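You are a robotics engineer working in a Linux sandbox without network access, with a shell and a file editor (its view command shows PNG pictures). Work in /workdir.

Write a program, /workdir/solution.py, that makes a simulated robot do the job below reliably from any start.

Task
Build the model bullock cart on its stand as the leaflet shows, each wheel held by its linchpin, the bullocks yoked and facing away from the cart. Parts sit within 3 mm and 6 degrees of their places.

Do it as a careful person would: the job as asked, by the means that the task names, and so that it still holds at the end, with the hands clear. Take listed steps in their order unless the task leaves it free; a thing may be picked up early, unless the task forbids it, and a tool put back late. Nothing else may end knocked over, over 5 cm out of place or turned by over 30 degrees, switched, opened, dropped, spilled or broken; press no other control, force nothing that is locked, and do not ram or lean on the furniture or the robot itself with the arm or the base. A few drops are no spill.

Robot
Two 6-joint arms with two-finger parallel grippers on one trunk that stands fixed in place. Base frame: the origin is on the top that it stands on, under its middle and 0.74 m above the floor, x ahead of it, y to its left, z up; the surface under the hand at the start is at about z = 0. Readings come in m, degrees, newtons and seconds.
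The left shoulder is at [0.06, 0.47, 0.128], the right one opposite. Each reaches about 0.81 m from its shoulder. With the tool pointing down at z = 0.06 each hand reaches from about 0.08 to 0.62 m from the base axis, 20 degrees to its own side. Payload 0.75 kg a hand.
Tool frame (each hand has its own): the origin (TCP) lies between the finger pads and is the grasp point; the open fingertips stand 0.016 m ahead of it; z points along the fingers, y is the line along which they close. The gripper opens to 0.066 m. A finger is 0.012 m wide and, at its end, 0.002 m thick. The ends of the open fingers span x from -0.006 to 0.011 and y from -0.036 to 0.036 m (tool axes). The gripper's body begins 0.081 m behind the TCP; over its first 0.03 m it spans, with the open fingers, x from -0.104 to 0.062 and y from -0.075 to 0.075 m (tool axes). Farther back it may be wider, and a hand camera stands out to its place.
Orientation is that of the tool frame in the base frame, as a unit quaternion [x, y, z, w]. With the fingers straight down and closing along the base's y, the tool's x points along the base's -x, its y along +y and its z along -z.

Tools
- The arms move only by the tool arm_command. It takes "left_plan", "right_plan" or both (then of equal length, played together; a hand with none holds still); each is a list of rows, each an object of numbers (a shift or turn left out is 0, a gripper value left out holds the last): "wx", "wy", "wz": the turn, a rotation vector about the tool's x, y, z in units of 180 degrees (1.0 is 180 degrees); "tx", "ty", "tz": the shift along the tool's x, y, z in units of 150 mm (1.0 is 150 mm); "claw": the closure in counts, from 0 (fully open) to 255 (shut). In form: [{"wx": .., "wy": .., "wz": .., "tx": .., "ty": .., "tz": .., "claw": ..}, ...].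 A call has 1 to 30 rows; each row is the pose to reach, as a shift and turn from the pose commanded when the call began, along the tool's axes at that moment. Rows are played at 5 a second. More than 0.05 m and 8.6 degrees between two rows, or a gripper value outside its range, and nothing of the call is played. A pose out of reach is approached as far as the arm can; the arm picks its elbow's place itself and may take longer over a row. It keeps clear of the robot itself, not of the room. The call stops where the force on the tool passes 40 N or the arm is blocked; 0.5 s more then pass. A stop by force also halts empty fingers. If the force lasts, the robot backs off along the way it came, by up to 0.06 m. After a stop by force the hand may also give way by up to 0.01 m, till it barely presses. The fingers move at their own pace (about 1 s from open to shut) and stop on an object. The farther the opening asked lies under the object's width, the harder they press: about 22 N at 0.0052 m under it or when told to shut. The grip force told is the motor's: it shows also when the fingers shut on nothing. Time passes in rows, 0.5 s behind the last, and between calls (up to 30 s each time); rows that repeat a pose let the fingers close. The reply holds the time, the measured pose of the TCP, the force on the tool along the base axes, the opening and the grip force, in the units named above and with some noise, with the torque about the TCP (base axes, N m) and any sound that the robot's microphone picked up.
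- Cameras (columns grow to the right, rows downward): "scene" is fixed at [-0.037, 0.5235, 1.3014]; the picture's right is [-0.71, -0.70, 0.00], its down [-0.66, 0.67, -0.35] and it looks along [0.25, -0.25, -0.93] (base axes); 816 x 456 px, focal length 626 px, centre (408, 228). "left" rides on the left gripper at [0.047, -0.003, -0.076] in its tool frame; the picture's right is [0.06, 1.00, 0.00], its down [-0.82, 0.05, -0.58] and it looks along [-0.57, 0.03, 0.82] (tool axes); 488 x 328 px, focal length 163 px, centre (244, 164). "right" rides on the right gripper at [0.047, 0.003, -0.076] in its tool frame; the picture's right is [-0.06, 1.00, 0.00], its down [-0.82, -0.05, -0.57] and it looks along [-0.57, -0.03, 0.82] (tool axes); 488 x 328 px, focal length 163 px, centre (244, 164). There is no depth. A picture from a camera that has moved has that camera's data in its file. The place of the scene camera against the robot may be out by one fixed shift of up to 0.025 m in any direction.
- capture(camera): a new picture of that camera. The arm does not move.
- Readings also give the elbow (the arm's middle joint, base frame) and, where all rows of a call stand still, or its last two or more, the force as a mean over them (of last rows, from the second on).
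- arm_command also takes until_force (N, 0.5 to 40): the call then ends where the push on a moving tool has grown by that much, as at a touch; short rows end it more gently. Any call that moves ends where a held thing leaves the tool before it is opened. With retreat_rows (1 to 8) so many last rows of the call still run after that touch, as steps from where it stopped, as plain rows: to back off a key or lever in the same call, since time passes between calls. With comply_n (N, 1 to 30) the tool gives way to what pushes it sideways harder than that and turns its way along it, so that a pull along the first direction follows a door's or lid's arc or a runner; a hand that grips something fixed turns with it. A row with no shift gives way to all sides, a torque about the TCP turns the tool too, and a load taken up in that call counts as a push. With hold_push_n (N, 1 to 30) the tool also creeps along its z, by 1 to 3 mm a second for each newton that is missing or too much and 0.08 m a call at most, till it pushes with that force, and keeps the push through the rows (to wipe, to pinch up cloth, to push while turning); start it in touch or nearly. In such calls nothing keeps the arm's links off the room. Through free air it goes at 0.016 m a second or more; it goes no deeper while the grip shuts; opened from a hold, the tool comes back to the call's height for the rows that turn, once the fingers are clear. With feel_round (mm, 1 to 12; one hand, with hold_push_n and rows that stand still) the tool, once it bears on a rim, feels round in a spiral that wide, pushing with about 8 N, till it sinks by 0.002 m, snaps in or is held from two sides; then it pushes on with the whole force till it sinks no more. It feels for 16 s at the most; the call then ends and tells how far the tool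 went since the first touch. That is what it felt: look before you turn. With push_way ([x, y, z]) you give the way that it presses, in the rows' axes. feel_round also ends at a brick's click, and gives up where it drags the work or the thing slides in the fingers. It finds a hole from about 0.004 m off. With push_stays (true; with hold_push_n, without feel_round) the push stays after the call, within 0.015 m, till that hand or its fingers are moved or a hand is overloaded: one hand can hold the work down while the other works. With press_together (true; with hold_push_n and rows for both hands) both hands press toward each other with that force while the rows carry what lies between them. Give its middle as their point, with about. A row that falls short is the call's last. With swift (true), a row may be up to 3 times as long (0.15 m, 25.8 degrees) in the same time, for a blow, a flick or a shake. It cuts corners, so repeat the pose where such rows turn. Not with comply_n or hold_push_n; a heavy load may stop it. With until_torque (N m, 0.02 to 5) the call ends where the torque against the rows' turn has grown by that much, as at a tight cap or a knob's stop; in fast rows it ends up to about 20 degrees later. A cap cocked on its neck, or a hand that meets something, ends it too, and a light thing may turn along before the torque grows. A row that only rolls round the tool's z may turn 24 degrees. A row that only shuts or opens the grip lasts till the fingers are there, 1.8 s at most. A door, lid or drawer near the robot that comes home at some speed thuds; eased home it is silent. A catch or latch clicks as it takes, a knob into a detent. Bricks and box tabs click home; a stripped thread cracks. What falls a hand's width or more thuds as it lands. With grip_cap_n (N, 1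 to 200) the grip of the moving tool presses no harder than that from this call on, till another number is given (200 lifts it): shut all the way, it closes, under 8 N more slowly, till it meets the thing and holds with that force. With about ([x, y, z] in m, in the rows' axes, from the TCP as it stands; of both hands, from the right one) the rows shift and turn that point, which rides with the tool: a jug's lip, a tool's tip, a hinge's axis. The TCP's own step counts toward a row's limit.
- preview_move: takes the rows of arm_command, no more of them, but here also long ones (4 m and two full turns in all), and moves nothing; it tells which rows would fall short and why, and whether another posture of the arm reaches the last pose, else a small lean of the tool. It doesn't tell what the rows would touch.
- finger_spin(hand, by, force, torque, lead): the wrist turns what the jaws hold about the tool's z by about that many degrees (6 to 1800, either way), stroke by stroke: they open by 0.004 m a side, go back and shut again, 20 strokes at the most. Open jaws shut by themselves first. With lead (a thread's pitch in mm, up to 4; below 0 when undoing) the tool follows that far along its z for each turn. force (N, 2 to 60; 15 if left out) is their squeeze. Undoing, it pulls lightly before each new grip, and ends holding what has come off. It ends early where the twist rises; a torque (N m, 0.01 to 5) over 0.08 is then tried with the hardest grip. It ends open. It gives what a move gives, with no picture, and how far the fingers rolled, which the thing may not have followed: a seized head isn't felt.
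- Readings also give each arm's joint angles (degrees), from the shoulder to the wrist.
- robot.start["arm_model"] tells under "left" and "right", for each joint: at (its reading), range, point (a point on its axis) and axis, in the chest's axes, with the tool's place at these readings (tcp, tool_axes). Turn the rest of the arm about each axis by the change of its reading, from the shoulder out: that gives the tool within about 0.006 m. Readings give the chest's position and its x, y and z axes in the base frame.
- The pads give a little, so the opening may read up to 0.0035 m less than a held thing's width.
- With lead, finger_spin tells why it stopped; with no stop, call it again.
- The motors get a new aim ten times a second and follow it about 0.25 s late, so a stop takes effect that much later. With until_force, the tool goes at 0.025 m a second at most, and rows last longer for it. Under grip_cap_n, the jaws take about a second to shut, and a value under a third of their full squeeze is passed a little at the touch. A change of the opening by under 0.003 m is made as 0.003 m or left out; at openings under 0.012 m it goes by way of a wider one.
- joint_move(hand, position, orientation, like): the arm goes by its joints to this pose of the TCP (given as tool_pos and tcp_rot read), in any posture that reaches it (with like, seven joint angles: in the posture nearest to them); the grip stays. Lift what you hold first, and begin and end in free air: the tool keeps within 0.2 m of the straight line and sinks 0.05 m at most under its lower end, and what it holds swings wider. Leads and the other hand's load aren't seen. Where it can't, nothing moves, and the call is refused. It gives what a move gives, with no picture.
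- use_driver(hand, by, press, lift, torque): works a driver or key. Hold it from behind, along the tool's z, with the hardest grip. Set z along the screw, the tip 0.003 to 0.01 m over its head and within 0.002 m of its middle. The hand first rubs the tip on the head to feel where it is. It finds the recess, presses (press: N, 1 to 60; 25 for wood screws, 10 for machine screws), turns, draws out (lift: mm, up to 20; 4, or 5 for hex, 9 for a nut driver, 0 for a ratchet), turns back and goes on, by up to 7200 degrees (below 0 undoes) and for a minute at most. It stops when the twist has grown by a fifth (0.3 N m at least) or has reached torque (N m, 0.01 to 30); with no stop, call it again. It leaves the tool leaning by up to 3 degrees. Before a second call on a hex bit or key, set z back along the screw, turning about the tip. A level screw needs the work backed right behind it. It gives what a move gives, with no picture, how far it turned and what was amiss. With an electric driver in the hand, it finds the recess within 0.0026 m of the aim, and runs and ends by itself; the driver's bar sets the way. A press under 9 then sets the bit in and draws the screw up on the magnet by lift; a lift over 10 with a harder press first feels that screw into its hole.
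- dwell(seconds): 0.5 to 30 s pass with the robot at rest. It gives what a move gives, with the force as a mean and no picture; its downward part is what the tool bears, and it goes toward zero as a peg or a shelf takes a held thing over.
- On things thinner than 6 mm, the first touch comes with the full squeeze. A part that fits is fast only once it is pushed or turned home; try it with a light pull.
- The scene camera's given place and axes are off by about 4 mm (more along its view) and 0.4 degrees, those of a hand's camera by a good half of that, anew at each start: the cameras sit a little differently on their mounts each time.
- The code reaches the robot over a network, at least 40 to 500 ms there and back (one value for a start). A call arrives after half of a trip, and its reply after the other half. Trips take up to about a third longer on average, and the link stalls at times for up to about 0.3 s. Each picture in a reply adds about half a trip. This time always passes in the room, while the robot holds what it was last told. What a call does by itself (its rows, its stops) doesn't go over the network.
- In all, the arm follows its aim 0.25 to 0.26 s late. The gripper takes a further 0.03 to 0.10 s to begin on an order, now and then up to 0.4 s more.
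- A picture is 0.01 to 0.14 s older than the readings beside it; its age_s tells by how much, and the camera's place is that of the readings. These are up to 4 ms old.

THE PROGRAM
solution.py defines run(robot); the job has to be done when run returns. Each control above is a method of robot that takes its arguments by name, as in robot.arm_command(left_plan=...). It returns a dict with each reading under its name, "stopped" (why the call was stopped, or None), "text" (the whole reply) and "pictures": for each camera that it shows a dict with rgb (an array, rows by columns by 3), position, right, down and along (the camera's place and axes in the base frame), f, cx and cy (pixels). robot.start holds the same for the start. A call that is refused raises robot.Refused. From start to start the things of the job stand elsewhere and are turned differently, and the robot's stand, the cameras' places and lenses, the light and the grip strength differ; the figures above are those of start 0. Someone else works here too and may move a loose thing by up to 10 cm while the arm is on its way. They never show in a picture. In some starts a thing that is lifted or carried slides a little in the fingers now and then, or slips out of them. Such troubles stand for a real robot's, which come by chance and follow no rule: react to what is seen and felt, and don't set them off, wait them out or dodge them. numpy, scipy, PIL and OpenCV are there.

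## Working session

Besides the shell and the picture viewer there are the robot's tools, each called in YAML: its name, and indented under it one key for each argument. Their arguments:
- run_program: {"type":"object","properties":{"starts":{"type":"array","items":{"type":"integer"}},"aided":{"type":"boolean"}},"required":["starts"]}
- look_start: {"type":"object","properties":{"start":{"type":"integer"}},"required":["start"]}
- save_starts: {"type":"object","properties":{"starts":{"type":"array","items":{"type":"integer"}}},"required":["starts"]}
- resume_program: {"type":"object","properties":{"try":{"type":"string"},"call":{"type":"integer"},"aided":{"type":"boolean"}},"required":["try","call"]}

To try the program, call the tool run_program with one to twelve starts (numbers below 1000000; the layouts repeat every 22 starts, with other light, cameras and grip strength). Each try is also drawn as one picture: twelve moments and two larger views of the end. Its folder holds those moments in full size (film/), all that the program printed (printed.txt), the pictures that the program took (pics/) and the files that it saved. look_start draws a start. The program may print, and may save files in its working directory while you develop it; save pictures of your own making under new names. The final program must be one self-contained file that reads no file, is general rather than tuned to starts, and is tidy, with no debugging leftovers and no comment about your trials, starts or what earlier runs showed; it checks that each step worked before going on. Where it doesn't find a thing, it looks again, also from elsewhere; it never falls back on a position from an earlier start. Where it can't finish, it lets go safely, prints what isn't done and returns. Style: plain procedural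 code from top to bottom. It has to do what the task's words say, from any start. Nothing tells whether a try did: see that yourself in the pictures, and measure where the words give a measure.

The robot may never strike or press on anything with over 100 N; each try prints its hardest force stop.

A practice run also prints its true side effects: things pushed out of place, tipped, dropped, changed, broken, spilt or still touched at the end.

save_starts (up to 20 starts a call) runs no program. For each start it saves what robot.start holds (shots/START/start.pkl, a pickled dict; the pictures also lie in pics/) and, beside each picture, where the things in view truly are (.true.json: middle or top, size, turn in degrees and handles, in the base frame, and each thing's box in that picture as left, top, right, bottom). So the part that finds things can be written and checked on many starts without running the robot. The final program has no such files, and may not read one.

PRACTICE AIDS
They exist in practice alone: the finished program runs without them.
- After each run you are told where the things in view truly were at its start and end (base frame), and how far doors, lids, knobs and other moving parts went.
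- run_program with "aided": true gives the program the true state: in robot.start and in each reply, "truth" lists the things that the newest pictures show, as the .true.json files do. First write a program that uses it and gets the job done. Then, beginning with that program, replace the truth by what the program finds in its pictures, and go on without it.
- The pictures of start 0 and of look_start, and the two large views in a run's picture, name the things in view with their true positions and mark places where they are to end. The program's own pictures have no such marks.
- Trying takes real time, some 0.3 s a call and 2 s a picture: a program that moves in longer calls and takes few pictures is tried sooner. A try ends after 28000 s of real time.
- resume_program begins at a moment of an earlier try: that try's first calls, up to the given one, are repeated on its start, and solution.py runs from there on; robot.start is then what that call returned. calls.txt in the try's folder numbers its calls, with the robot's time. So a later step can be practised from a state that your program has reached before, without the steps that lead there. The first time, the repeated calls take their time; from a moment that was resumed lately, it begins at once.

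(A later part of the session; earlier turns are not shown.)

```bash
cd /workdir; cat src/p7_planning.py
```

```text
# ---------------------------------------------------------------- the parts and how they may be held


def grips(point, closing, toward, width, leans, depth, cost=0.0, spare=14):
    """Ways to pinch a point, so far behind the fingertips, with the tool leaning about the closing line."""
    found = []
    for lean, s in itertools.product(leans, SIDES):
        ahead = apply(turn(closing, lean * DEG), toward)
        axes = np.c_[np.cross(s * closing, ahead), s * closing, ahead]
        tool = frame(np.array(point) * MM, axes) @ frame((depth * Z - TIP) * MM)
        found.append(Record(tool=tool, width=width * MM, spare=spare * MM, cost=cost))
    return found


def opening(grip):
    return min(grip.width + grip.spare, FULL_GAP)


ROUND = [turn(Z, angle * DEG) for angle in range(0, 360, 15)]
HALF_TURN = [frame(), turn(Z, np.pi)]
UP, OVER = (0, 0, 0), (90, 0, 0)
LEANS = range(-60, 61, 15)

# twins: turns after which a part looks the same. rests: turns (degrees) in which it may lie.
# feet: points that enter its seat first. depth: how far they go in. tolerance: how well they are aimed.
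# hover: from how far above the seat it is lowered. All in millimetres.
KINDS = {
    "wheel": Record(
        twins=ROUND + [turn(Y, np.pi) @ spin for spin in ROUND], rests=[UP, OVER],
        feet=[(0, 0, 0)], depth=35.5, tolerance=0.7, hover=0,
        grips=grips((0, 36.5, 0), Z, -Y, 5.2, [0], 23.5, 0, 17) + grips((0, 0, 7), Y, -Z, 20.5, [0], 3, 1.5, 10)),
    "pin": Record(
        twins=ROUND, rests=[UP, OVER], feet=[(0, 0, 0)], depth=12.5, tolerance=0.3, hover=38,
        grips=grips((0, 0, 29), Y, -Z, 11.5, [0, 15, 30], 6, 0, 10) + grips((0, 0, 29), Y, -Z, 11.5, [45, 55], 3, 0.5, 9)
        + grips((0, 0, 29), Y, -Z, 11.5, [70, 90, 105], 3, 0.3, 8) + grips((0, 0, 14), Y, -Z, 5.5, [70, 90, 110], 3.5, 0.5, 8)
        + [grip for x in (-2.5, 0, 2.5) for grip in grips((x, 0, 18.5), Z, Y, 37, [0], 3, 1.0 + abs(x) / 8, 10)]),
    "bullock": Record(
        twins=[frame()], rests=[UP, OVER, (-90, 0, 0)], feet=[(-30, 0, 0), (30, 0, 0)], depth=8, tolerance=0.27, hover=15,
        grips=grips((-8, 0, 52), Y, -Z, 25.5, LEANS, 6) + grips((10, 0, 52), Y, -Z, 23, [0, 15, 30, 45, 60], 5, 0.7)
        + grips((-18, 0, 52), Y, -Z, 23, [0, -15, -30, -45, -60], 5, 0.7)
        + [grip for s in SIDES for grip in grips((-8, 0, 52), unit(Y + 0.25 * s * Z), unit(0.25 * s * Y - Z), 26,
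                                                 range(-30, 31, 15), 8, 0.8)
           + grips((-8, 0, 52), Z, s * Y, 33, [-20, 0, 20], 5, 1.5) + grips((0, 0, 4), X, s * Y, 59, [0], 4, 2)]),
    "bed": Record(
        twins=[frame()], rests=[UP, (180, 0, 0)], feet=[(x, 0, 0) for x in PEGS_X], depth=11.5, tolerance=0.45, hover=22,
        grips=grips((-14, 0, 7), Y, -Z, 56, LEANS, 5) + grips((25, 0, 7), Y, -Z, 11.8, [0, 30, 60], 5, 1.5)
        + grips((-45, 0, 5), Y, Z, 56, [0], 4, 1)),
    "rail": Record(
        twins=HALF_TURN, rests=[UP, OVER], feet=[(-42, 0, 0), (42, 0, 0)], depth=8, tolerance=0.27, hover=15,
        grips=[grip for x in (0, 13, 26, 38) for grip in grips((x, 0, 40), Y, -Z, 4.7, LEANS, 9, x / 50)]
        + [grip for x in (-25, 25) for grip in grips((x, 0, 21.4), Z, Y, 42.5, [0], 1, 1, 10)]),
    "doll": Record(
        twins=ROUND, rests=[UP, OVER], feet=[(0, 0, 0)], depth=8, tolerance=0.5, hover=15,
        grips=grips((0, 0, 21), Y, -Z, 14, [0, 15, 30, 45, 60], 4) + grips((0, 0, 18), Y, -Z, 14, [75, 90], 3.5, 0.3)
        + grips((0, 0, 7), Y, -Z, 14, [90, 110], 3.5, 0.5)),
    "yoke": Record(
        twins=HALF_TURN + [frame(10 * MM * Z) @ turn(axis, np.pi) for axis in (X, Y)], rests=[UP, (0, 90, 0)],
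        feet=[(0, 0, 0)], depth=14, tolerance=0.45, hover=15,
        grips=grips((0, 0, 6), X, -Z, 13, [0, 15, 30, 45], 4) + grips((0, 25, 6), X, -Z, 13, LEANS, 4, 0.5)
        + grips((0, 30, 5), Z, X, 10, [-30, 0, 30], 4, 1)),
}


def new_part(name, kind, form, base, place, way=Z):
    """A part with its seat on a base; way is the direction in which it would come off."""
    part = new_thing(name, form, KINDS[kind].twins, KINDS[kind].rests)
    part.kind, part.base, part.way = KINDS[kind], base, way
    part.done, part.askew, part.tries = False, False, 0
    part.seat = frame(np.array(place) * MM) @ turn(X, np.pi / 2 if kind == "wheel" else 0)
    part.feet, part.depth, part.tolerance = np.array(part.kind.feet) * MM, part.kind.depth * MM, part.kind.tolerance * MM
    part.blind = np.array([blindness(part, grip) for grip in part.kind.grips])
    return part


def blindness(part, grip):
    """A cost for a grip with which the hand's own camera cannot tell where the part's feet are."""
    arm = world.arms[0]
    view = inv(grip.tool @ arm.camera.pose)
    slope = outline(arm.lens, part.form, view, [(hand_shape(grip.width), inv(arm.camera.pose))]).slope
    carry = adjoint(grip.tool @ frame(TIP * MM))
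    doubt = inv(inv(carry @ SLIPPED @ carry.T) + slope.T @ slope / (1 + len(slope) / 50))
    feet = [adjoint(frame(-foot))[:2] for foot in part.feet]
    return 0.8 * np.log1p(max(np.trace(foot @ doubt @ foot.T) for foot in feet) ** 0.5 / part.tolerance)


def list_things():
    """The things of the job; the parts come in the leaflet's order."""
    stand, world.leaflet = new_thing("stand", STAND), new_thing("leaflet", LEAFLET)
    world.landmarks = [stand, new_thing("first board", BOARD, HALF_TURN), new_thing("second board", BOARD, HALF_TURN)]
    sides = (("left", 1), ("right", -1))
    parts = [new_part(side + " wheel", "wheel", WHEEL, stand, (AXLE_X, 44.3 * s, AXLE_Z), s * Y) for side, s in sides]
    parts += [new_part(side + " linchpin", "pin", PIN, stand, (AXLE_X, PIN_Y * s, 50.5)) for side, s in sides]
    parts += [new_part(coat + " bullock", "bullock", bullock(coat), stand, (72, y, 8))
              for coat, y in (("white", -32), ("black", 32))]
    bed = new_part("bed", "bed", BED, stand, (0, 0, 68))
    parts += [bed] + [new_part(side + " rail", "rail", RAIL, bed, (-75, 22 * s, 4)) for side, s in sides]
    parts += [new_part("doll", "doll", DOLL, bed, (-14, 0, 4)), new_part("yoke", "yoke", YOKE, bed, (YOKE_X, 0, 12))]
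    world.stand, world.bed, world.parts = stand, bed, parts


def nearest_seat(part):
    pose, seats = relative(part.base, part)[0], part.seat @ part.twins
    return seats[(seats[:, :3, :3] * pose[:3, :3]).sum((1, 2)).argmax()]


def misfit(part):
    """How far a part is out of its seat along its way and across it, and by what angle it is turned."""
    pose, seat = relative(part.base, part)[0], nearest_seat(part)
    off = apply(pose, part.form.middle) - apply(seat, part.form.middle)
    turned = to_twist(inv(seat) @ pose)[3:]
    out = off @ part.way
    return out, norm(off - out * part.way), norm(turned[:2] if len(part.twins) >= len(ROUND) else turned)


def is_seated(part):
    out, across, angle = misfit(part)
    if part.form is PIN:
        return bool(abs(out) < 2.4 * MM and across < 3.5 * MM and angle < 14 * DEG)
    return bool(max(abs(out), across) < 2.4 * MM and angle < max(4.8 * DEG, 3 * MM / part.form.radius))


def is_on_axle(part):
    out, across, _ = misfit(part)
    return part.way[2] == 0 and abs(out) < part.depth - 3 * MM and across < 4 * MM


# ---------------------------------------------------------------- planning

STAND_OFF, LET_GO, PASS_COST = 18 * MM, 7 * MM, 2.5


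def crowding(clear, least):
    """A cost for balls that are close to something; infinite if one is closer than least."""
    nearest = clear.min(-1)
    cost = np.log1p(np.exp(-np.maximum(clear, 0) / (1.5 * MM)).sum(-1) / 4) + np.clip(2 - nearest / MM, 0, 2)
    return np.where(nearest < least, np.inf, cost)


def cheapest(costs, count):
    return np.argsort(costs)[:min(count, np.isfinite(costs).sum())]


def reach_costs(arm, scene, tools, gap, way):
    """For each of some tool poses, what it costs to have the hand there and to leave along a way."""
    cover, costs = hand_balls(gap), np.full(len(tools), np.inf)
    rough = np.maximum(strain(arm, tools), strain(arm, frame(1.4 * way) @ tools)) + 1 + tools[:, 2, 2]
    rough += np.maximum(norm(tools[:, :3, 3] - SHOULDER[arm.side], axis=1) - 0.56, 0) / 0.04
    best = cheapest(rough, 300)
    best = best[cheapest(rough[best] + crowding(clearances(scene, tools[best], cover[::7]), 0.5 * MM), 10)]
    costs[best] = rough[best]
    for part, least, weight in ((0, 0.5 * MM, 1), (0.2, 1 * MM, 0.4), (0.5, 1.2 * MM, 0.4), (1, 1.2 * MM, 0.4)):
        best = best[np.isfinite(costs[best])]
        costs[best] += weight * crowding(clearances(scene, frame(way * part) @ tools[best], cover), least)
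    return costs


def seat_costs(arm, part, grip, scene):
    base = place_of(part.base)
    way = base[:3, :3] @ part.way * (part.depth + STAND_OFF)
    return grip.cost + reach_costs(arm, scene, base @ part.seat @ part.twins @ grip.tool, grip.width + LET_GO, way)


@lru_cache(200)
def pass_costs(kind, give):
    """For each grip and twin, what it costs to take a part from a hand that has the grip give."""
    scene = Record(tree=cKDTree(hand_balls(give.width + LET_GO)[:, :3]), slabs=[])
    costs = np.full((len(kind.grips), len(kind.twins)), np.inf)
    for row, take in zip(costs, kind.grips):
        tools = inv(give.tool) @ np.array(kind.twins) @ take.tool
        apart = tools[:, 2, 2] < np.cos(55 * DEG)
        if apart.any():
            clear = clearances(scene, tools[apart], hand_balls(opening(take))[::2], -9)
            clear[:, -len(PALM_BALLS) // 2:] -= 12 * MM
            row[apart] = PASS_COST + take.cost + crowding(clear, 2.5 * MM) + 0.3 * abs(tools[apart, 2, 2] + 0.2)
    return costs


def costs_to_finish(part, passes):
    """For each arm and grip, the cost of seating the part after at most so many hand-overs."""
    scene, grips = obstacles(part), part.kind.grips
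    costs = {arm: part.blind + [seat_costs(arm, part, grip, scene).min() for grip in grips] for arm in world.arms}
    for _ in range(passes):
        steps = np.array([pass_costs(part.kind, give).min(1) for give in grips])
        costs = {arm: np.minimum(costs[arm], (steps + costs[arm.other]).min(1)) for arm in world.arms}
    return costs


def vary(costs, part):
    """After failures, the choice is left more and more to chance."""
    return costs + world.chance.uniform(0, min(0.5 * part.tries, 2), np.shape(costs))


def grip_like(grip, tool):
    return Record(tool=tool, width=grip.width, spare=grip.spare, cost=grip.cost)


def pick_options(arm, part, grip, skews, scene, way):
    """The costs of a grip on each twin, true or a little askew; the part turns to fit as the fingers shut."""
    most, pivot = min(12 * DEG, 4 * MM / grip.width), frame((TIP - 3 * Z) * MM)
    turns = world.chance.uniform(-1, 1, (1 + skews, 3)) * (most, 8 * DEG, most)
    turns[0] = 0
    tools = np.vstack([part.twins @ grip.tool @ pivot @ from_twist(np.r_[0, 0, 0, t]) @ inv(pivot) for t in turns])
    costs = reach_costs(arm, scene, place_of(part) @ tools, opening(grip), way) + grip.cost
    costs = vary(costs + np.repeat(norm(turns, axis=1), len(part.twins)) / (12 * DEG), part)
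    return [(costs[k], grip_like(grip, tools[k])) for k in cheapest(costs, 10)]


def plan_pick(part, way):
    """The arm and the grip with which to take a part that lies still."""
    scene = obstacles()
    small = part.form.radius < 0.03
    for passes, skews, limit in ((0, 0, PASS_COST + 2), (2, 12 * (small or part.tries > 2), np.inf)):
        finish = costs_to_finish(part, passes)
        options = [(cost + min(finish[arm][g], 15), arm, option, g, cost)
                   for arm in world.arms for g, grip in enumerate(part.kind.grips)
                   for cost, option in pick_options(arm, part, grip, skews, scene, way)]
        for k, (cost, arm, grip, g, own) in enumerate(sorted(options, key=lambda option: option[0])[:150]):
            inward = (SHOULDER[arm.side] - middle_of(part)) * (1, 1, 0)
            tool = frame(3 * MM * unit(inward)) @ place_of(part) @ grip.tool
            if cost < limit and (norm(inward) > 0.21 or allowed(arm, tool, opening(grip))):
                note("plan", part.name, arm.side, g, "rank", k, len(options), own, cost, passes, tool[:3, 2])
                return arm, grip
    raise Setback("no way to take the " + part.name)


def grip_of(arm):
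    return Record(tool=inv(arm.held.pose), width=arm.gap + 0.7 * MM, cost=0)


def plan_held(arm, part):
    """Either the pose in which to seat a held part, or else the grip with which the other hand is to take it."""
    grip = grip_of(arm)
    seats = vary(seat_costs(arm, part, grip, obstacles()) + blindness(part, grip), part)
    if seats.min() > PASS_COST + 2:
        passes = vary(pass_costs(part.kind, grip) + costs_to_finish(part, 2)[arm.other][:, None], part)
        g, t = np.unravel_index(passes.argmin(), passes.shape)
        note("held", seats.min(), passes.min(), g, t)
        if passes.min() < seats.min():
            return None, grip_like(part.kind.grips[g], part.twins[t] @ part.kind.grips[g].tool)
    if np.isinf(seats.min()):
        raise Setback("no way to seat the " + part.name)
    note("seat", arm.side, seats.min(), (place_of(part.base) @ part.seat @ part.twins[seats.argmin()] @ grip.tool)[:3, 2])
    return part.seat @ part.twins[seats.argmin()], None


def meeting_places(giver, part, grip):
    """Poses of a held part, the best first, at which the other hand can take it with a grip."""
    count = 20000
    poses = np.tile(frame(), (count, 1, 1))
    poses[:, :3, :3] = Rotation.random(count, random_state=world.chance).as_matrix()
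    poses[:, :3, 3] = world.chance.uniform((0.24, -0.08, 0.14), (0.38, 0.08, 0.22), (count, 3))
    gives, takes = poses @ inv(part.pose), poses @ grip.tool
    facing = (takes[:, 1, 2] - gives[:, 1, 2]) * np.sign(SHOULDER[giver.side][1])
    costs = strain(giver, gives) + strain(giver.other, takes) - facing + 0.5 * (gives[:, 2, 2] + takes[:, 2, 2])
    costs += 0.1 * abs(joints_at(giver.side, gives) - giver.joints).max(1)
    best, scene = cheapest(costs, 60), obstacles()
    clear = np.minimum(room(scene, gives[best], load_balls(giver), 0.05),
                       room(scene, takes[best], hand_balls(opening(grip)), 0.05))
    return poses[best[clear > 20 * MM]]


def resting_places(arm, part):
    """Tool poses, the best first, that would leave a held part lying on a free place on a board."""
    chance, scene, poses = world.chance, obstacles(), []
    for _ in range(3000):
        spot = apply(place_of(chance.choice(world.landmarks[1:])), np.r_[chance.uniform(-0.08, 0.08, 2), 0.017])
        poses.append(frame(spot) @ turn(Z, chance.uniform(0, 7)) @ chance.choice(part.rests) @ chance.choice(part.twins))
    poses = np.array(poses)
    poses = poses[room(scene, frame(22 * MM * Z) @ poses, part.cover[::9]) > 20 * MM]
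    tools = poses @ inv(part.pose)
    return tools[cheapest(reach_costs(arm, scene, tools, arm.gap + LET_GO, 30 * MM * Z), 3)]
```

```bash
cd /workdir; cat src/p8_actions.py
```

```text
# ---------------------------------------------------------------- taking, passing and seating a part

FINGERTIPS = np.array([TIP]) * MM


def lose(arm):
    part, arm.held = arm.held, None
    attach(part, None)
    part.known = False


def watch(arm, size, watcher=None):
    """Measures how the part lies in the hand, with the hand's own camera and perhaps the other's."""
    part = arm.held
    if arm.gap < 0.8 * MM:
        lose(arm)
        raise Setback("the %s has slipped out of the fingers" % part.name)
    disturb(part, size)
    before = part.pose
    seen = watcher and look(watcher, part)
    seen = look(arm, part, 0 if seen else 0.65) or seen
    slid = to_twist(frame(-TIP * MM) @ part.pose @ inv(before) @ frame(TIP * MM)) * U6
    if norm(slid[:3]) > 2 or norm(slid[3:]) > 5: note("SLID", part.name, slid, -place_of(arm)[2, :3])
    return seen


def confirm(body):
    """Makes sure of where a thing is, and looks for it if it is not where it was."""
    if not (body.known and (inspect(body) or inspect(body))):
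        say("looking for", body.name)
        find(body, [])
        inspect(body)


def close_on(arm, part, grip, way):
    """Brings the open hand in along a way to a grip on the part, and shuts it."""
    def tool(out):
        return frame(way * out) @ place_of(part) @ grip.tool

    set_gap(arm, opening(grip))
    travel(arm, tool(1.3))
    if look(arm, part) is False:
        raise Setback("the %s is not where it was" % part.name)
    try:
        settle(arm, line_between(arm, tool(1.3), tool(0.8)), FINGERTIPS, 0.6, 1.5 * MM, 3)
        if look(arm, part) is False:
            raise Setback("the %s is not where it was" % part.name)
        for _ in range(3):
            line = line_between(arm, tool(0.9), tool(0))
            if off_line(arm, line, FINGERTIPS, 0.8) < 1.1 * MM:
                break
            settle(arm, line, FINGERTIPS, 0.8, 0.7 * MM, 5)
            look(arm, part)
        note("at grip", to_twist(inv(tool(0)) @ place_of(arm)) * U6)
        set_gap(arm, 0)
        note("gap", arm.gap / MM, grip.width / MM)
        if not max(grip.width - 5 * MM, 1 * MM) < arm.gap < grip.width + 3 * MM:
            set_gap(arm, opening(grip))
            raise Setback("the fingers missed the " + part.name)
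    except Setback:
        shift(arm, way)
        disturb(part, 1)
        raise
    attach(part, arm)
    arm.held = part


def let_go(arm, way):
    """Opens the fingers a little and draws them off along a way; upward, at first by the shoulder alone."""
    set_gap(arm, arm.gap + LET_GO + 1 * MM)
    arm.held = None
    if unit(way)[2] > 0.99:
        follow(arm, arm.joints - np.outer((0, 5, 10, 14), dip(arm, place_of(arm))))
    shift(arm, way)


def set_down(arm):
    """Lays what a hand holds on a free place, to be found again later."""
    park(arm.other)
    for tool in resting_places(arm, arm.held):
        if travel_to_any(arm, [frame(25 * MM * Z) @ tool]):
            follow(arm, line_between(arm, place_of(arm), tool))
            break
    lose(arm)
    let_go(arm, 30 * MM * Z)


def pick(part):
    way = Z * 28 * MM
    arm, grip = plan_pick(part, way)
    park(arm.other)
    close_on(arm, part, grip, way)
    if is_on_axle(part):
        part.goal = nearest_seat(part)
        push_home(arm, part, line_between(arm, place_of(arm), tool_for(part, -1 * MM), 2.5 * MM), None)
        release(arm, part, None)
    else:
        shift(arm, way)
        watch(arm, 1.2)
        note("lifted", to_twist(inv(grip.tool) @ inv(part.pose)) * U6, arm.gap / MM)


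def hand_over(giver, part, grip):
    taker, places = giver.other, meeting_places(giver, part, grip)
    if not len(places):
        raise Setback("no place to pass the " + part.name)
    park(taker)
    travel(giver, places[0] @ inv(part.pose))
    watch(giver, 0.5)
    inspect(part)
    close_on(taker, part, grip, -(places[0] @ grip.tool)[:3, 2] * 25 * MM)
    let_go(giver, -place_of(giver)[:3, 2] * 35 * MM)
    watch(taker, 1.2, giver)
    note("passed", to_twist(inv(grip.tool) @ inv(part.pose)) * U6, taker.gap / MM)


def tool_for(part, out):
    """The pose of the hand that holds a part when that is so far out of its seat."""
    return place_of(part.base) @ frame(part.way * out) @ part.goal @ inv(part.pose)


def show(arm, part):
    """Holds a part out in the open, where the other hand's camera measures how it lies in the fingers."""
    seated = tool_for(part, 0)
    about = frame(-apply(seated @ part.pose, part.form.middle))
    tools = frame((0.3, 0.17 * SHOULDER[arm.side][1], 0.18)) @ np.array(ROUND) @ about @ seated
    costs = strain(arm, tools) + 0.4 * abs(joints_at(arm.side, tools) - joints_at(arm.side, seated)).max(1)
    park(arm.other)
    travel_to_any(arm, tools[cheapest(costs, 4)])
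    watch(arm, 0.5)
    seen = 0
    for attempt in range(5):
        if inspect(part):
            seen += 1
        elif not seen:
            watch(arm, attempt)
        note("shown", seen, vagueness(part, arm, part.feet) / MM)
        if seen and vagueness(part, arm, part.feet) < part.tolerance * (0.7 + 0.3 * seen):
            break
    park(arm.other)
    if not seen:
        raise Setback("the %s cannot be made out in the hand" % part.name)


def way_in(arm, part, spare):
    """Lines of readings: one that ends just before the seat, and one on from there a little way into it."""
    if part.way[2] == 0:
        before = tool_for(part, part.depth + (3 + spare) * MM)
        return (line_between(arm, tool_for(part, part.depth + STAND_OFF), before, 3 * MM),
                line_between(arm, before, tool_for(part, part.depth - 13 * MM), 2.5 * MM))
    # Going down by the shoulder alone leaves the other joints where they have settled.
    tool = tool_for(part, part.depth - 0.7 * MM)
    rim, down = readings_for(arm, tool), dip(arm, tool)
    heights = np.r_[part.kind.hover, np.arange(part.kind.hover - 5, -1, -3.3) + 5][:-1]
    return rim - np.outer(np.r_[heights, 5] + spare, down), rim + np.outer((-4, -2, 0, 1.5, 3), down)


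def aim(arm, part, watcher):
    """Brings a part to rest just before its seat. Gives the line on which it is to go in."""
    for attempt in range(6):
        watch(arm, 0.05, watcher)
        before, inside = way_in(arm, part, 0 if attempt else 4)
        feet, doubt = apply(part.pose, part.feet), vagueness(part, arm, part.feet)
        note("aim", off_line(arm, before, feet, 0.1) / MM, "doubt", doubt / MM, vagueness(part, part.base, part.feet) / MM, np.array(misfit(part)) * U6[1:4])
        if max(world.stand.misses, part.base.misses) > 1:
            raise Setback("the %s is not where it was" % part.base.name)
        if part.misses > 2 + part.tries or doubt > (0.8 + 0.2 * part.tries) * MM + 1.5 * part.tolerance:
            raise Setback("the %s has shifted in the fingers" % part.name)
        if attempt == 5 or attempt and off_line(arm, before, feet, 0.1) < part.tolerance * (1 + 0.25 * attempt):
            return inside
        settle(arm, before, feet, 0.1, part.tolerance * (1 if attempt else 3))


def jog(part):
    """Allows for a touch having moved the stand and the part's base."""
    disturb(world.stand, 0.4)
    if part.base is world.bed:
        disturb(world.bed, 0.4)


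def push_home(arm, part, line, watcher):
    """Moves a part along a line, and on into its seat for as long as it follows. Gives how far out it stays."""
    before = min(misfit(part)[0], part.depth)
    for overshoot in (0, 1, 2, 2):
        follow(arm, line)
        jog(part)
        watch(arm, 0.4, watcher)
        out = misfit(part)[0]
        note("entered", np.array(misfit(part)) * U6[1:4], "hand", to_twist(inv(tool_for(part, 0)) @ place_of(arm)) * U6)
        if out < 1.5 * MM or out > before - 1.3 * MM and (part.way[2] or out > part.depth / 2):
            break
        before, end = out, 0.5 * MM if part.way[2] else -overshoot * MM
        line = line_between(arm, place_of(arm), tool_for(part, end), 2.5 * MM)
    return out


def check(part, seen=False):
    """Looks at a part until it is clear whether it sits in its place."""
    for _ in range(4):
        if seen and is_seated(part) and vagueness(part, part.base, [part.form.middle]) < 0.6 * MM:
            break
        seen = inspect(part) or seen
        note("inspected", seen, np.array(misfit(part)) * U6[1:4], vagueness(part, part.base, [part.form.middle]) / MM)
    part.done = bool(seen) and part.misses < 2 and is_seated(part)
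    part.askew = part.done and part.form is PIN and not straighten(part)


def release(arm, part, watcher):
    attach(part, part.base)
    sink = np.r_[part.way * misfit(part)[0], 0, 0, 0]
    let_go(arm, Z * 20 * MM)
    jog(part)
    disturb(part, 0.6)
    loosen(part, own_doubt(part, np.outer(sink, sink), place_of(part.base)))
    seen = any([look(camera, part) for camera in (arm, watcher) if camera])
    note("released", seen, np.array(misfit(part)) * U6[1:4], vagueness(part, part.base, [part.form.middle]) / MM)
    check(part, seen)
    if not part.done:
        raise Setback("the %s is not in its place" % part.name)


def seat(arm, part, goal):
    part.goal = goal
    show(arm, part)
    travel(arm, tool_for(part, part.depth + STAND_OFF))
    watch(arm, 0.1)
    arm.bound_for = [tool_for(part, part.depth * k) for k in (0, 0.5, 1)]
    views = good_views(arm.other, part, (0.12, 0.2), arm.bound_for[-1] @ inv(place_of(arm)))
    watcher = arm.other if travel_to_any(arm.other, views) else None
    arm.bound_for = []
    checkpoint("standoff")
    for attempt in range(3):
        # After a miss the aim is scattered a little, in case it has a steady error.
        scatter = 0.15 * MM * min(attempt + part.tries, 4)
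        part.goal = frame(np.cross(part.way, world.chance.normal(size=3)) * scatter) @ goal
        out = push_home(arm, part, aim(arm, part, watcher), watcher)
        if out < 0.53 * part.depth:
            return release(arm, part, watcher)
        say("miss", part.name, out / MM)
        shift(arm, place_of(part.base)[:3, :3] @ part.way * (part.depth + 10 * MM - out))
        jog(part)
        disturb(part, 0.2)
    raise Setback("the %s does not go in" % part.name)
```

```bash
cd /workdir; cat src/p9_job.py src/p8x_pins.py src/p6_looking.py
```

```text
# ---------------------------------------------------------------- the job


def advance(part):
    """Does the next thing that a part needs."""
    for arm in world.arms:
        if arm.held and arm.held is not part:
            set_down(arm)
    for mark in world.landmarks:
        if mark.misses > 1:
            confirm(mark)
    if part.base is world.bed and world.bed.misses > 1:
        check(world.bed)
    elif part.parent in world.arms:
        goal, grip = plan_held(part.parent, part)
        if grip:
            hand_over(part.parent, part, grip)
        else:
            seat(part.parent, part, goal)
    else:
        confirm(part)
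        if is_seated(part):
            attach(part, part.base)
            check(part)
        if not part.done:
            pick(part)


def build():
    """Works through the parts in their order. After every third setback a part is laid down and taken anew."""
    for _ in range(250):
        part = next((part for part in world.parts if not part.done), None)
        if not part:
            return
        try:
            advance(part)
        except Setback as setback:
            say(setback)
            part.tries += 1
            if part.tries > 15:
                raise Defeat(setback) from None
            if part.tries % 3 == 0 and part.parent in world.arms:
                with suppress(Setback):
                    set_down(part.parent)
        checkpoint(part.name + " done" * part.done)
    raise Defeat("the work makes no headway")


def review():
    """Looks the whole cart over once more."""
    for part in world.parts:
        disturb(part, 0.5)
        with suppress(Setback):
            check(part)
    note("review", [part.name for part in world.parts if not part.done])


def run(robot):
    set_up(robot)
    list_things()
    try:
        survey()
        checkpoint("survey")
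        for _ in range(3):
            build()
            review()
            if all(part.done for part in world.parts):
                break
    except (Setback, Defeat) as trouble:
        print("Stopped:", trouble)
    for arm in world.arms:
        with suppress(Setback):
            if arm.held:
                set_down(arm)
    for arm in world.arms * 2:
        with suppress(Setback):
            park(arm)
    left = [part.name for part in world.parts if part.askew or not part.done]
    print("Not in place: " + ", ".join(left) if left else "The cart is built.")


# ---------------------------------------------------------------- setting a linchpin upright
# A linchpin has play in its hole and topples across the axle. Once its head has been eased
# a little past the middle, friction holds it there.

HEAD = 28 * MM * Z
ROCKING = adjoint(frame(7.7 * MM * Z)) @ np.r_[0, 0, 0, 5 * DEG * Y]
MOST_LEAN, PAST_MIDDLE = 1.8 * MM, 1.1 * MM
ROUND_HEAD, CLEAR_OF_HEAD = 12.6 * MM, 26 * MM


def lean_of(arm, pin):
    """How far the head of a seated linchpin stands off its hole, toward the front of the cart."""
    for _ in range(3):
        put(pin, pin.seat, spread(0.3, 0.7), world.stand)
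        loosen(pin, np.outer(ROCKING, ROCKING))
        if look(arm, pin, 0):
            note("lean", (apply(pin.pose, HEAD) - apply(pin.seat, HEAD)) / MM, vagueness(pin, world.stand, [HEAD]) / MM, true_tilt(pin))
            return apply(pin.pose, HEAD)[0] - pin.seat[0, 3]
    raise Setback("the %s cannot be made out in its hole" % pin.name)


def plan_nudge(pin):
    """An arm and a pose in the cart's frame with the fingers before and behind the head, the camera outward."""
    tools = np.array([grip.tool for grip in grips(apply(pin.seat, HEAD) / MM, X, -Z, 0, range(-50, 51, 10), 0)])
    inward, scene = tools[:, 1, 0] * pin.seat[1, 3] < 0, obstacles(pin)
    costs = [reach_costs(arm, scene, place_of(world.stand) @ tools, CLEAR_OF_HEAD, 25 * MM * Z) for arm in world.arms]
    costs = vary(np.array(costs) + 1.5 * inward, pin)
    a, t = np.unravel_index(costs.argmin(), costs.shape)
    note("nudge", a, costs[a][t], tools[t][:3, 2], inward[t])
    if np.isinf(costs.min()):
        raise Setback("no way to reach the " + pin.name)
    return world.arms[a], tools[t]


def nudge(arm, pin, tool, side):
    """Shuts the fingers slowly, and not quite, round a place just past the middle from the side the head leans to."""
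    for _ in range(6):
        beside = place_of(world.stand) @ frame(-side * PAST_MIDDLE * X) @ tool
        settle(arm, line_between(arm, frame(15 * MM * Z) @ beside, beside), FINGERTIPS, 1, 0.5 * MM, 1)
        placed_picture(arm, pin)
        off = apply(relative(world.stand, arm)[0], FINGERTIPS)[0] - apply(pin.seat, HEAD)
        if abs(off[0] + side * PAST_MIDDLE) < 0.45 * MM and norm(off) < 3 * MM:
            set_gap(arm, ROUND_HEAD, 10, grip_cap_n=2)
            note("caged", off / MM, arm.gap / MM)
            set_gap(arm, CLEAR_OF_HEAD, grip_cap_n=200)
            return


def straighten(pin):
    """Tells whether a seated linchpin stands upright, after nudging it if need be."""
    for _ in range(3):
        with suppress(Setback):
            arm, tool = plan_nudge(pin)
            above = frame(22 * MM * Z) @ place_of(world.stand) @ tool
            park(arm.other)
            set_gap(arm, CLEAR_OF_HEAD)
            travel(arm, above)
            try:
                for _ in range(6):
                    lean = lean_of(arm, pin)
                    if abs(lean) < MOST_LEAN:
                        return True
                    nudge(arm, pin, tool, np.sign(lean))
            finally:
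                follow(arm, line_between(arm, place_of(arm), above))
        say("pin leans")
        pin.tries += 1
    return False


# ---------------------------------------------------------------- looking

MOUNTS = {"left": from_twist([0.04705, -0.0027, -0.0752, -0.48996, -0.46076, 1.45931]),
          "right": from_twist([0.04705, 0.0028, -0.0766, -0.46829, -0.49793, 1.57509])}
CLEAR_RAY = unit(np.array([-0.2, 0, 1]))


def upright(x, y, z, heading=0):
    """A tool pose with the fingers down."""
    return frame((x, y, z)) @ turn(Z, heading * DEG) @ turn(Y, np.pi)


def set_up(robot):
    world.robot, world.chance, world.doubt = robot, np.random.default_rng(1), np.zeros((0, 0))
    world.bodies, world.things, world.arms = [], [], []
    world.floor, world.span = 0, (-1, 1)
    for side, s in zip(SHOULDER, SIDES):
        arm = new_body(side, None, frame(), WOBBLE)
        arm.side, arm.held, arm.bound_for, arm.home = side, None, [], upright(0.27, 0.42 * s, 0.2)
        arm.joints, arm.offsets, arm.lag = np.zeros(6), np.zeros(6), np.zeros((2, 6))
        arm.offset_slot = new_states(np.diag((np.array([1.5, 1, 1, 4, 1.2, 1.5]) * DEG) ** 2))
        arm.camera = new_body(side + " camera", None, MOUNTS[side], spread(2, 0.3), arm)
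        world.arms.append(arm)
    take_readings(robot.start)
    for arm, other in zip(world.arms, world.arms[::-1]):
        arm.other = other
        renew_command(arm)
        arm.lens = as_picture(arm, robot.start["pictures"][arm.side])


def new_thing(name, form, twins=(frame(),), rests=[(0, 0, 0)]):
    body = new_body(name, form, frame(), spread(1, 1))
    body.known, body.cover, body.twins = False, skin(form), np.array(twins)
    body.rests = resting_poses(form, body.twins, rests)
    world.things.append(body)
    return body


def put(body, pose, doubt, parent=None):
    """Forgets where a thing was and takes it to be at this pose, with a doubt given in the base's axes."""
    world.doubt[body.slot], world.doubt[:, body.slot] = 0, 0
    body.pose, body.parent, body.known = pose, parent, True
    loosen(body, own_doubt(body, doubt, frame(middle_of(body))))


def postures():
    return [(arm.joints, arm.form) for arm in world.arms]


def as_picture(arm, shot):
    rgb = shot["rgb"].astype(np.float32)
    return Record(arm=arm, postures=postures(), rgb=rgb, light=(rgb / 255) ** 2.2, f=shot["f"],
                  centre=np.array([shot["cx"], shot["cy"]]) - 0.5)


def take_picture(arm):
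    return as_picture(arm, world.robot.capture(camera=arm.side)["pictures"][arm.side])


def own_hand(arm):
    """The hand as it blocks the view of its own camera."""
    return arm.form, inv(arm.camera.pose)


def middle_of(body):
    return apply(place_of(body), body.form.middle)


def share_in_view(picture, body):
    """The share of a body that is in the picture and not behind the fingers."""
    points = apply(relative(picture.arm.camera, body)[0], body.cover[::7, :3])
    return (in_frame(picture, pixels(picture, points)) & ~hidden(*own_hand(picture.arm), points)).mean()


SLID, JOGGED, SLIPPED = spread((2.5, 2.5, 0), (0, 0, 1.2)), spread(1.5, 3), spread((1.3, 0.4, 1.3), (1.3, 4, 1.3))


def likely_shift(body):
    """The doubt of a body that was disturbed. A held one mostly slides down between the pads."""
    if body.parent in world.arms:
        tool = place_of(body.parent)
        down = np.r_[tool[2, :3] * (1, 0, 1) * 2 * MM, 0, 0, 0]
        return own_doubt(body, SLIPPED + np.outer(down, down), tool @ frame((TIP - 5 * Z) * MM))
    return own_doubt(body, SLID if body in world.landmarks else JOGGED, frame(middle_of(body)))


def disturb(body, size):
    loosen(body, likely_shift(body) * size**2)


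def is_sound(fit):
    return bool(fit.count >= 15 and fit.surprise < 45 and fit.support > max(0.5, 0.48 - 0.55 * fit.evidence))


def outdoes(fit, other):
    """Whether a fit from farther afield is so much better that the body must have moved."""
    margin = 0.025 + 0.4 / len(fit.edges.uv) ** 0.5
    return fit.score > other.score + margin and (fit.support > other.support + 0.03 or not is_sound(other))


def see(picture, body, enough=0.93):
    """Fits a body, farther afield till enough of its outline is borne out, and takes that in. None: not in view."""
    best, extra = None, 0
    for wider in (0, 1, 3.5):
        fit = fit_body(picture, body, likely_shift(body) * wider**2)
        if fit and (not best or outdoes(fit, best)):
            best, extra = fit, likely_shift(body) * wider**2
        if not best or is_sound(best) * (1 if best.merit > 0.72 else best.support) >= enough:
            break
    good = best and is_sound(best)
    log_fit(picture, body, best, good, extra)
    if good:
        loosen(body, extra)
        take_fit(picture, body, best)
        body.misses = 0
    elif best and best.edges.weight.sum() > 40:
        body.misses += 1
    return good


def placed_picture(arm, body):
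    """A new picture for a body, with the camera placed by the landmarks and by the hand that holds the body."""
    picture = take_picture(arm)
    for mark in world.landmarks + [world.bed] * world.bed.done:
        if mark.known and mark is not body:
            see(picture, mark, 0.6 if mark.form is BOARD else 0.85)
    if body is arm.other.held:
        see(picture, arm.other, 0)
    return picture


def look(arm, body, enough=0.93):
    return see(placed_picture(arm, body), body, enough)


def views_of(arm, point, distances, steepest, flattest):
    """Tool poses, the easiest first, from which the camera looks past the fingers at a point."""
    chance, count = world.chance, 2500
    angles = np.c_[chance.uniform(0, 360, count), 180 - chance.uniform(steepest, flattest, count),
                   chance.uniform(0, 360, count)]
    tools = np.tile(frame(), (count, 1, 1))
    tools[:, :3, :3] = Rotation.from_euler("ZYZ", angles, degrees=True).as_matrix()
    seen_at = arm.camera.pose[:3, 3] + CLEAR_RAY * chance.uniform(*distances, (count, 1))
    tools[:, :3, 3] = point - (tools[:, :3, :3] @ seen_at[..., None])[..., 0]
    costs = strain(arm, tools) + 0.25 * abs(joints_at(arm.side, tools) - arm.joints).max(1)
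    costs[norm((tools[:, :3, 3] - SHOULDER[arm.side])[:, :2], axis=1) < 0.17] = np.inf
    order = np.argsort(costs)[:min(200, np.isfinite(costs).sum())]
    scene = obstacles(arm=arm.other if arm.other.held else None)
    order = order[room(scene, tools[order], load_balls(arm), 0.02) > 16 * MM]
    return tools[order], costs[order]


def view_gain(arm, tool, body, ahead):
    """How much a picture from this pose would tell of a body, once that and its holder have moved ahead."""
    view = inv(tool @ arm.camera.pose)
    others = [other for other in world.things if other.known and other is not body]
    blockers = [own_hand(arm)] + [(other.form, view @ place_of(other)) for other in others]
    if arm.other.held:
        blockers.append((arm.other.form, view @ ahead @ place_of(arm.other)))
    edges = outline(arm.lens, body.form, view @ ahead @ place_of(body), blockers)
    weight = edges.weight.copy()
    for other in set(others) & set(world.parts) - {getattr(body, "base", None)}:
        weight[hidden(other.form, view @ place_of(other), edges.points * 3)] *= 0.15
    doubt = world.doubt[body.slot, body.slot] + 0.03 * likely_shift(body)
    return np.linalg.slogdet(np.eye(6) + 5 * doubt @ (edges.slope.T * weight) @ edges.slope)[1]


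def good_views(arm, body, distances, ahead=frame()):
    """The tool poses from which an empty hand's camera would learn most about a body."""
    tools, costs = (column[:45] for column in views_of(arm, apply(ahead, middle_of(body)), distances, 10, 100))
    gains = np.array([view_gain(arm, tool, body, ahead) for tool in tools])
    useful = np.flatnonzero(gains > 2)
    note("views", arm.side, body.name, len(useful), len(tools), float(gains.max(initial=0)), distances)
    return tools[useful[np.argsort(1.5 * costs[useful] - gains[useful])[:3]]]


def free_arms(point):
    """The arms that hold nothing, the nearest to a point first."""
    return sorted((arm for arm in world.arms if not arm.held), key=lambda arm: norm(point - SHOULDER[arm.side]))


def view_of(body):
    """A picture of a body from a good place, if a free hand can get to one."""
    near = 0.1 + 0.5 * body.form.radius
    for distances, arm in itertools.product(((near, near + 0.06), (0.2, 0.3)), free_arms(middle_of(body))):
        tools = good_views(arm, body, distances)
        if len(tools) and not arm.other.held:
            park(arm.other)
        if travel_to_any(arm, tools):
            return placed_picture(arm, body)
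    return None


def inspect(body):
    """Looks at a body from a good place. Tells whether it was seen."""
    picture = view_of(body)
    return picture and see(picture, body)


def vagueness(body, base, points):
    """The largest standard deviation of some points of a body against a base."""
    slopes = [adjoint(frame(-point))[:3] @ relative(base, body)[1] for point in points]
    return max(np.linalg.eigvalsh(slope @ world.doubt @ slope.T)[-1] for slope in slopes) ** 0.5
```

```bash
cd /workdir; cat src/p6x_search.py src/p4_filter.py
```

```text
# ---------------------------------------------------------------- finding things

WORK_AREA = np.array([(0.08, -0.34), (0.56, 0.72)])
SPOTS = np.array([(x, y, 0.02) for k, y in enumerate(np.linspace(-0.22, 0.62, 7)) for x in (0.21, 0.38)[::(-1) ** k]])
# The boards raise or sink what lies on them by about this much from a middle height.
SUPPORT = 10 * MM


def resting_poses(form, twins, rests):
    """The distinct ways in which a shape may lie on a level top, with its middle over the origin."""
    poses = []
    for rest, spin in itertools.product(rests, ROUND):
        axes = spin @ from_twist(np.r_[0, 0, 0, rest] * DEG)
        if all(abs((axes @ twins - other)[:, :3, :3]).max((1, 2)).min() > 0.01 for other in poses):
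            poses.append(frame(-apply(axes, form.middle) * (1, 1, 0) - apply(axes, form.corners)[:, 2].min() * Z) @ axes)
    return poses


def rays_through(picture, uv):
    return np.c_[(uv - picture.centre) / picture.f, np.ones(len(uv))]


def places_by_colour(picture, body, height, size):
    """Places at a height that the picture shows near the body's chief colour, where nothing known has it."""
    camera = place_of(picture.arm.camera)
    mask = likeness(picture, body.form.solids[0].paint, 0.7) > 0.5
    rays = rays_through(picture, np.c_[columns, rows])
    ways = rays @ camera[:3, :3].T
    reach = (camera[2, 3] / np.maximum(-ways[:, 2], 0.01))[:, None]
    spots = (camera[:3, 3] + ways * reach)[:, :2]
    free = np.flatnonzero(((spots > WORK_AREA[0] - 0.05) & (spots < WORK_AREA[1] + 0.05)).all(1))
    for other in world.arms + world.things:
        if other.known and (other.form is body.form or other not in world.landmarks):
            free = free[~hidden(other.form, inv(camera) @ place_of(other), (rays * reach)[free], 2.5 / picture.f)]
    mask = np.zeros(mask.shape, np.uint8)
    mask[rows[free], columns[free]] = 1
    step = int(np.clip(size / 9, 1, 6))
    rows, columns = np.nonzero(cv2.dilate(mask, np.ones((int(0.7 * size) | 1,) * 2))[::step, ::step])
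    ways = unit(rays_through(picture, step * np.c_[columns, rows])) @ camera[:3, :3].T
    places = camera[:3, 3] + ways * ((camera[2, 3] - height) / np.maximum(-ways[:, 2], 0.01))[:, None]
    near = norm(places - camera[:3, 3], axis=1) < 0.3 + 4 * body.form.radius
    return places[near & ((places[:, :2] > WORK_AREA[0]) & (places[:, :2] < WORK_AREA[1])).all(1)]


def sightings(picture, body):
    """A few poses, well apart, at which a picture may show a thing at rest."""
    camera, form, found = place_of(picture.arm.camera), body.form, []
    view, size = inv(camera), picture.f * form.radius / camera[2, 3]
    blur, floor = int(np.clip(size / 12 + 0.5, 1, 5)), SUPPORT * (body in world.parts)
    heights = np.round([apply(rest, form.middle)[2] for rest in body.rests], 3)
    for height in set(heights):
        places = places_by_colour(picture, body, floor + height, size) - height * Z
        cells = np.unique(np.round(unit(places - camera[:3, 3])[:, :2] / 0.35), axis=0, return_inverse=True)[1].ravel()
        for cell, rest in itertools.product(set(cells), np.array(body.rests)[heights == height]):
            here = places[cells == cell]
            edges = outline(picture, form, view @ frame(here.mean(0)) @ rest, [own_hand(picture.arm)])
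            if len(edges.uv) > 15:
                moves = np.tile(frame(), (len(here), 1, 1))
                moves[:, :3, 3] = (here - here.mean(0)) @ camera[:3, :3]
                scores = (merits(picture, thinned(edges, 100), moves, blur) - CHANCE_MERIT) * edges.weight.sum() ** 0.25
                found += [(scores[k], frame(here[k]) @ rest) for k in np.argsort(-scores)[:3]]
    poses = []
    for score, pose in sorted(found, key=lambda pair: -pair[0]):
        corners = form.corners[::len(form.corners) // 8]
        if all(norm(apply(pose, corners) - apply(other, corners), axis=1).max() > 0.45 * form.radius for other in poses):
            poses.append(pose)
        if len(poses) == 5:
            break
    return poses


def recall(postures):
    """Puts the arms, in thought, as they were when a picture was taken."""
    for arm, (joints, form) in zip(world.arms, postures):
        set_joints(arm, joints)
        arm.form = form


def put_at_rest(body, pose, lean, mm, degrees):
    tilt, sunk = (lean, 0.7 * SUPPORT / MM) if body in world.parts else (0.05, 0.3)
    put(body, pose, spread((mm, mm, sunk), (tilt, tilt, degrees)))


@lru_cache(300)
def guesses(picture, body, lean):
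    """The best sightings of a thing in a picture, each with its fit."""
    recall(picture.postures)
    found = []
    for pose in sightings(picture, body):
        put_at_rest(body, pose, lean, 3 + 0.04 * body.form.radius / MM, 6)
        fit = fit_body(picture, body) if share_in_view(picture, body) > 0.55 else None
        if fit and fit.evidence > -0.4:
            found.append(Record(picture=picture, pose=pose, fit=fit, promise=fit.evidence * fit.merit + 1))
    return sorted(found, key=lambda guess: -guess.promise)[:3]


def try_out(body, guess, pictures, lean):
    """Takes a guess for true and follows it through the other pictures. Gives the evidence of each."""
    recall(guess.picture.postures)
    put_at_rest(body, guess.pose, lean, 40, 20)
    take_fit(guess.picture, body, guess.fit)
    loose, evidence, shown = body in world.parts, [guess.fit.evidence], []
    for picture in pictures:
        recall(picture.postures)
        share, distance = share_in_view(picture, body), norm(middle_of(body) - place_of(picture.arm.camera)[:3, 3])
        if picture is not guess.picture and share > (0.6 if loose else 0.3) and distance < 0.3 + 3 * body.form.radius:
            shown.append((distance / share, picture))
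    for _, picture in sorted(shown, key=lambda pair: pair[0])[:4 if loose else 11]:
        recall(picture.postures)
        fit = fit_body(picture, body)
        if fit:
            evidence.append(fit.evidence)
            if is_sound(fit) and (loose or fit.merit > 0.6):
                take_fit(picture, body, fit)
    log_try(body, guess, evidence)
    return np.array(evidence)


def beliefs():
    return world.doubt.copy(), [dict(vars(body)) for body in world.bodies]


def believe(doubt, bodies):
    world.doubt = doubt.copy()
    for body, values in zip(world.bodies, bodies):
        vars(body).update(values)


def is_double(body):
    """Whether a thing has been put where another one of its kind is."""
    for other in world.things:
        if other.form is body.form and other.known and other is not body:
            apart = cKDTree(body.cover[:, :3]).query(apply(relative(body, other)[0], other.cover[:, :3]))[0]
            return (apart < 2.5 * MM + 0.03 * body.form.radius).mean() > 0.3
    return False


def identify(body, pictures, lean):
    """Puts a thing where some pictures bear out that it is. Failing that, gives the places worth a closer look."""
    now, before, trials = postures(), beliefs(), []
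    found = [guess for picture in pictures for guess in guesses(picture, body, lean)]
    for guess in sorted(found, key=lambda guess: -guess.promise)[:8 if body in world.parts else 4]:
        believe(*before)
        evidence = try_out(body, guess, pictures, lean) - 9 * is_double(body)
        guess.promise = 0.85 * min(guess.promise, evidence.sum() + 1)
        trials.append(Record(evidence=evidence, place=middle_of(body), beliefs=beliefs()))
    trials.sort(key=lambda trial: -trial.evidence.sum())
    best = np.sort(trials[0].evidence)[::-1] if trials else []
    sure = len(best) > 1 and best[0] > 1 and best[1] > 0.5 and best.mean() > 0.4
    believe(*(trials[0].beliefs if sure else before))
    body.known = sure
    note("identify", body.name, body.known, best, trials[0].place / MM if trials else "")
    recall(now)
    return [trial.place for trial in trials if trial.evidence.sum() > 0]


def pictures_of(point, arms, distance):
    """A picture of a point from above, with the first of some arms that gets there."""
    for arm in arms:
        with suppress(Setback):
            tools = views_of(arm, point, (distance, distance + 0.04), 0, 40)[0][:25]
            if len(tools):
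                park(arm.other)
            if travel_to_any(arm, world.chance.permutation(tools)[:3]):
                return [take_picture(arm)]
    return []


def keep_above_the_unknown():
    heights = [apply(rest, body.form.corners)[:, 2].max() for body in world.landmarks + world.parts
               for rest in body.rests if not body.known]
    world.floor = max(heights, default=0) + SUPPORT


def find(body, pictures):
    """Looks from ever more places, adding to the pictures, until a thing is found."""
    body.known, looked, last = False, [-9 * Z], np.clip(middle_of(body), (*WORK_AREA[0], 0), (*WORK_AREA[1], 0.05))
    keep_above_the_unknown()
    for attempt in range(60):
        hunches = identify(body, pictures, 2 if attempt < 25 else 12)
        if body.known:
            break
        hunches = [hunch for hunch in hunches if (norm(looked - hunch, axis=1) < 0.02).sum() < 3]
        if hunches and attempt % 4 < 3:
            point, distance = hunches[0], world.floor + 0.1
        else:
            spots = np.vstack([last, SPOTS])
            visits = (norm(spots[:, None] - looked, axis=2) < 1e-6).sum(1)
            point, distance = spots[np.argmin(0.3 * visits + norm(spots - last, axis=1))], 0.2
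        looked.append(point)
        pictures += pictures_of(point, free_arms(point), distance)
    world.floor, body.misses = 0, 0
    if not body.known:
        raise Defeat("the %s is nowhere to be seen" % body.name)


def survey():
    """Looks over the table with both hands and finds the stand, the boards and the parts."""
    keep_above_the_unknown()
    pictures = []
    for arm in world.arms:
        for gap in (20 * MM, FULL_GAP):
            set_gap(arm, gap)
            picture = take_picture(arm)
            see(picture, arm, 0)
        pictures.append(picture)
    left, right = world.arms
    for arm, spots in ((right, SPOTS[SPOTS[:, 1] < 0.25][::-1]), (left, SPOTS[SPOTS[:, 1] > 0.05])):
        for spot in spots:
            pictures += pictures_of(spot, [arm], 0.23)
    for body in world.landmarks:
        find(body, pictures)
    # The leaflet leans away behind all three, and other things lie to either side of them.
    corners = np.vstack([apply(place_of(body), body.form.corners) for body in world.landmarks])
    world.span = corners[:, 1].min() - 0.02, corners[:, 1].max() + 0.06
    put(world.leaflet, frame((corners[:, 0].max() + 0.01, middle_of(world.stand)[1], 0)), spread(1, 1))
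    for part in sorted(world.parts, key=lambda part: -part.form.radius):
        find(part, pictures)


# ---------------------------------------------------------------- what is where
# One Kalman filter holds the pose of every body (hands, cameras, things) and the errors of the
# joint readings. A body's pose is kept in the frame of its parent: a hand, the stand or none.

world = Record()
WOBBLE = spread(0.3, 0.12)


def new_states(doubt):
    size = len(world.doubt)
    world.doubt = np.pad(world.doubt, (0, 6))
    world.doubt[size:, size:] = doubt
    return slice(size, size + 6)


def new_body(name, form, pose, doubt, parent=None):
    body = Record(name=name, form=form, pose=pose, parent=parent, slot=new_states(doubt),
                  side=None, known=True, misses=0)
    world.bodies.append(body)
    return body


def locate(body):
    """A body's pose in the base frame, and its twist per unit of each state of the filter."""
    above, slope = locate(body.parent) if body.parent else (frame(), np.zeros((6, len(world.doubt))))
    if body.side:
        above = tool_at(body.side, body.joints + body.offsets)
        slope[:, body.offset_slot] = jacobian(body.side, body.joints + body.offsets)
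    slope = adjoint(inv(body.pose)) @ slope
    slope[:, body.slot] += np.eye(6)
    return above @ body.pose, slope


def place_of(body):
    return locate(body)[0]


def relative(base, body):
    """As locate, but in the frame of another body."""
    (base_pose, base_slope), (pose, slope) = locate(base), locate(body)
    pose = inv(base_pose) @ pose
    return pose, slope - adjoint(inv(pose)) @ base_slope


def shift_states(change):
    for body in world.bodies:
        body.pose = body.pose @ from_twist(change[body.slot])
        if body.side:
            body.offsets = body.offsets + change[body.offset_slot]


def blend(measure, matrix, vector):
    """Takes in normal equations for a twist; measure() gives that twist and its slope."""
    done = np.zeros(len(world.doubt))
    for _ in range(3):
        twist, slope = measure()
        gain = world.doubt @ slope.T @ inv(np.eye(6) + matrix @ slope @ world.doubt @ slope.T)
        change = gain @ (vector + matrix @ (slope @ done - twist))
        shift_states(change - done)
        done = change
    doubt = world.doubt - gain @ matrix @ slope @ world.doubt
    world.doubt = (doubt + doubt.T) / 2


def own_doubt(body, doubt, about):
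    """A doubt that is given in the frame about, in the body's own frame."""
    carry = adjoint(inv(place_of(body)) @ about)
    return carry @ doubt @ carry.T


def loosen(body, doubt):
    world.doubt[body.slot, body.slot] += doubt


def attach(body, parent):
    """Makes a body, where it is now, ride with a new parent."""
    body.pose, slope = relative(parent, body) if parent else locate(body)
    body.parent = parent
    carry = np.eye(len(world.doubt))
    carry[body.slot] = slope
    world.doubt = carry @ world.doubt @ carry.T


def set_joints(arm, joints):
    """New readings. The part of their error that depends on the posture fades into a new one."""
    kept = np.exp(-abs(joints - arm.joints).sum() / 1.0 - 0.01)
    arm.joints, arm.pose = joints, from_twist(kept * to_twist(arm.pose))
    world.doubt[arm.slot] *= kept
    world.doubt[:, arm.slot] *= kept
    world.doubt[arm.slot, arm.slot] += (1 - kept**2) * WOBBLE


def take_fit(picture, body, fit):
    """Takes a fit into the filter, trusting it no further than the model and the lens allow."""
    middle = fit.edges.points.mean(0)
    distance = norm(middle) / MM
    sight = frame(middle, Rotation.align_vectors([middle], [Z])[0].as_matrix())
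    carry = adjoint(inv(fit.anchor) @ sight)
    floor = carry @ spread(distance * np.array([6e-4, 6e-4, 2e-3]), 0.08) @ carry.T
    weight = 1 / (1 + fit.count / 300)
    soften = inv(np.eye(6) + weight * fit.matrix @ floor) * weight

    def measure():
        pose, slope = relative(picture.arm.camera, body)
        return to_twist(inv(fit.anchor) @ pose), slope

    blend(measure, soften @ fit.matrix, soften @ fit.vector)


def blockers_in(picture, but):
    """The shapes, with their poses in the camera's frame, that may hide the body but."""
    view = inv(place_of(picture.arm.camera))
    return [(body.form, view @ place_of(body)) for body in world.bodies
            if body.form and body.known and body is not but]


def best_fit(picture, form, expected, doubt, blockers):
    """The best fit of a shape within a doubt, or None if too little of it would be in view."""
    edges = outline(picture, form, expected, blockers)
    if len(edges.uv) < 10:
        return None
    wide = np.percentile(((edges.slope @ doubt) * edges.slope).sum(1), 90) ** 0.5
    starts = [expected] * int(wide < 3) + (rough_fits(picture, form, expected, doubt, blockers) if wide > 0.8 else [])
    fits = [fit for fit in (fine_fit(picture, form, start, expected, doubt, blockers) for start in starts) if fit]
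    for fit in fits:
        off = to_twist(inv(expected @ frame(form.middle)) @ fit.pose @ frame(form.middle))
        off = adjoint(frame(form.middle)) @ off
        fit.surprise = off @ np.linalg.solve(doubt + spread(0.1, 0.05), off)
        fit.score = (fit.merit - CHANCE_MERIT) * min(fit.edges.weight.sum() / edges.weight.sum(), 1.25)
        fit.score -= fit.surprise / 300
        fit.evidence = (fit.merit - CHANCE_MERIT) * fit.edges.weight.sum() ** 0.5 - 1
    return max(fits, key=lambda fit: fit.score, default=None)


def fit_body(picture, body, extra=0):
    """Fits a body near where the filter expects it, give or take an extra doubt."""
    expected, slope = relative(picture.arm.camera, body)
    return best_fit(picture, body.form, expected, slope @ world.doubt @ slope.T + extra, blockers_in(picture, body))
```

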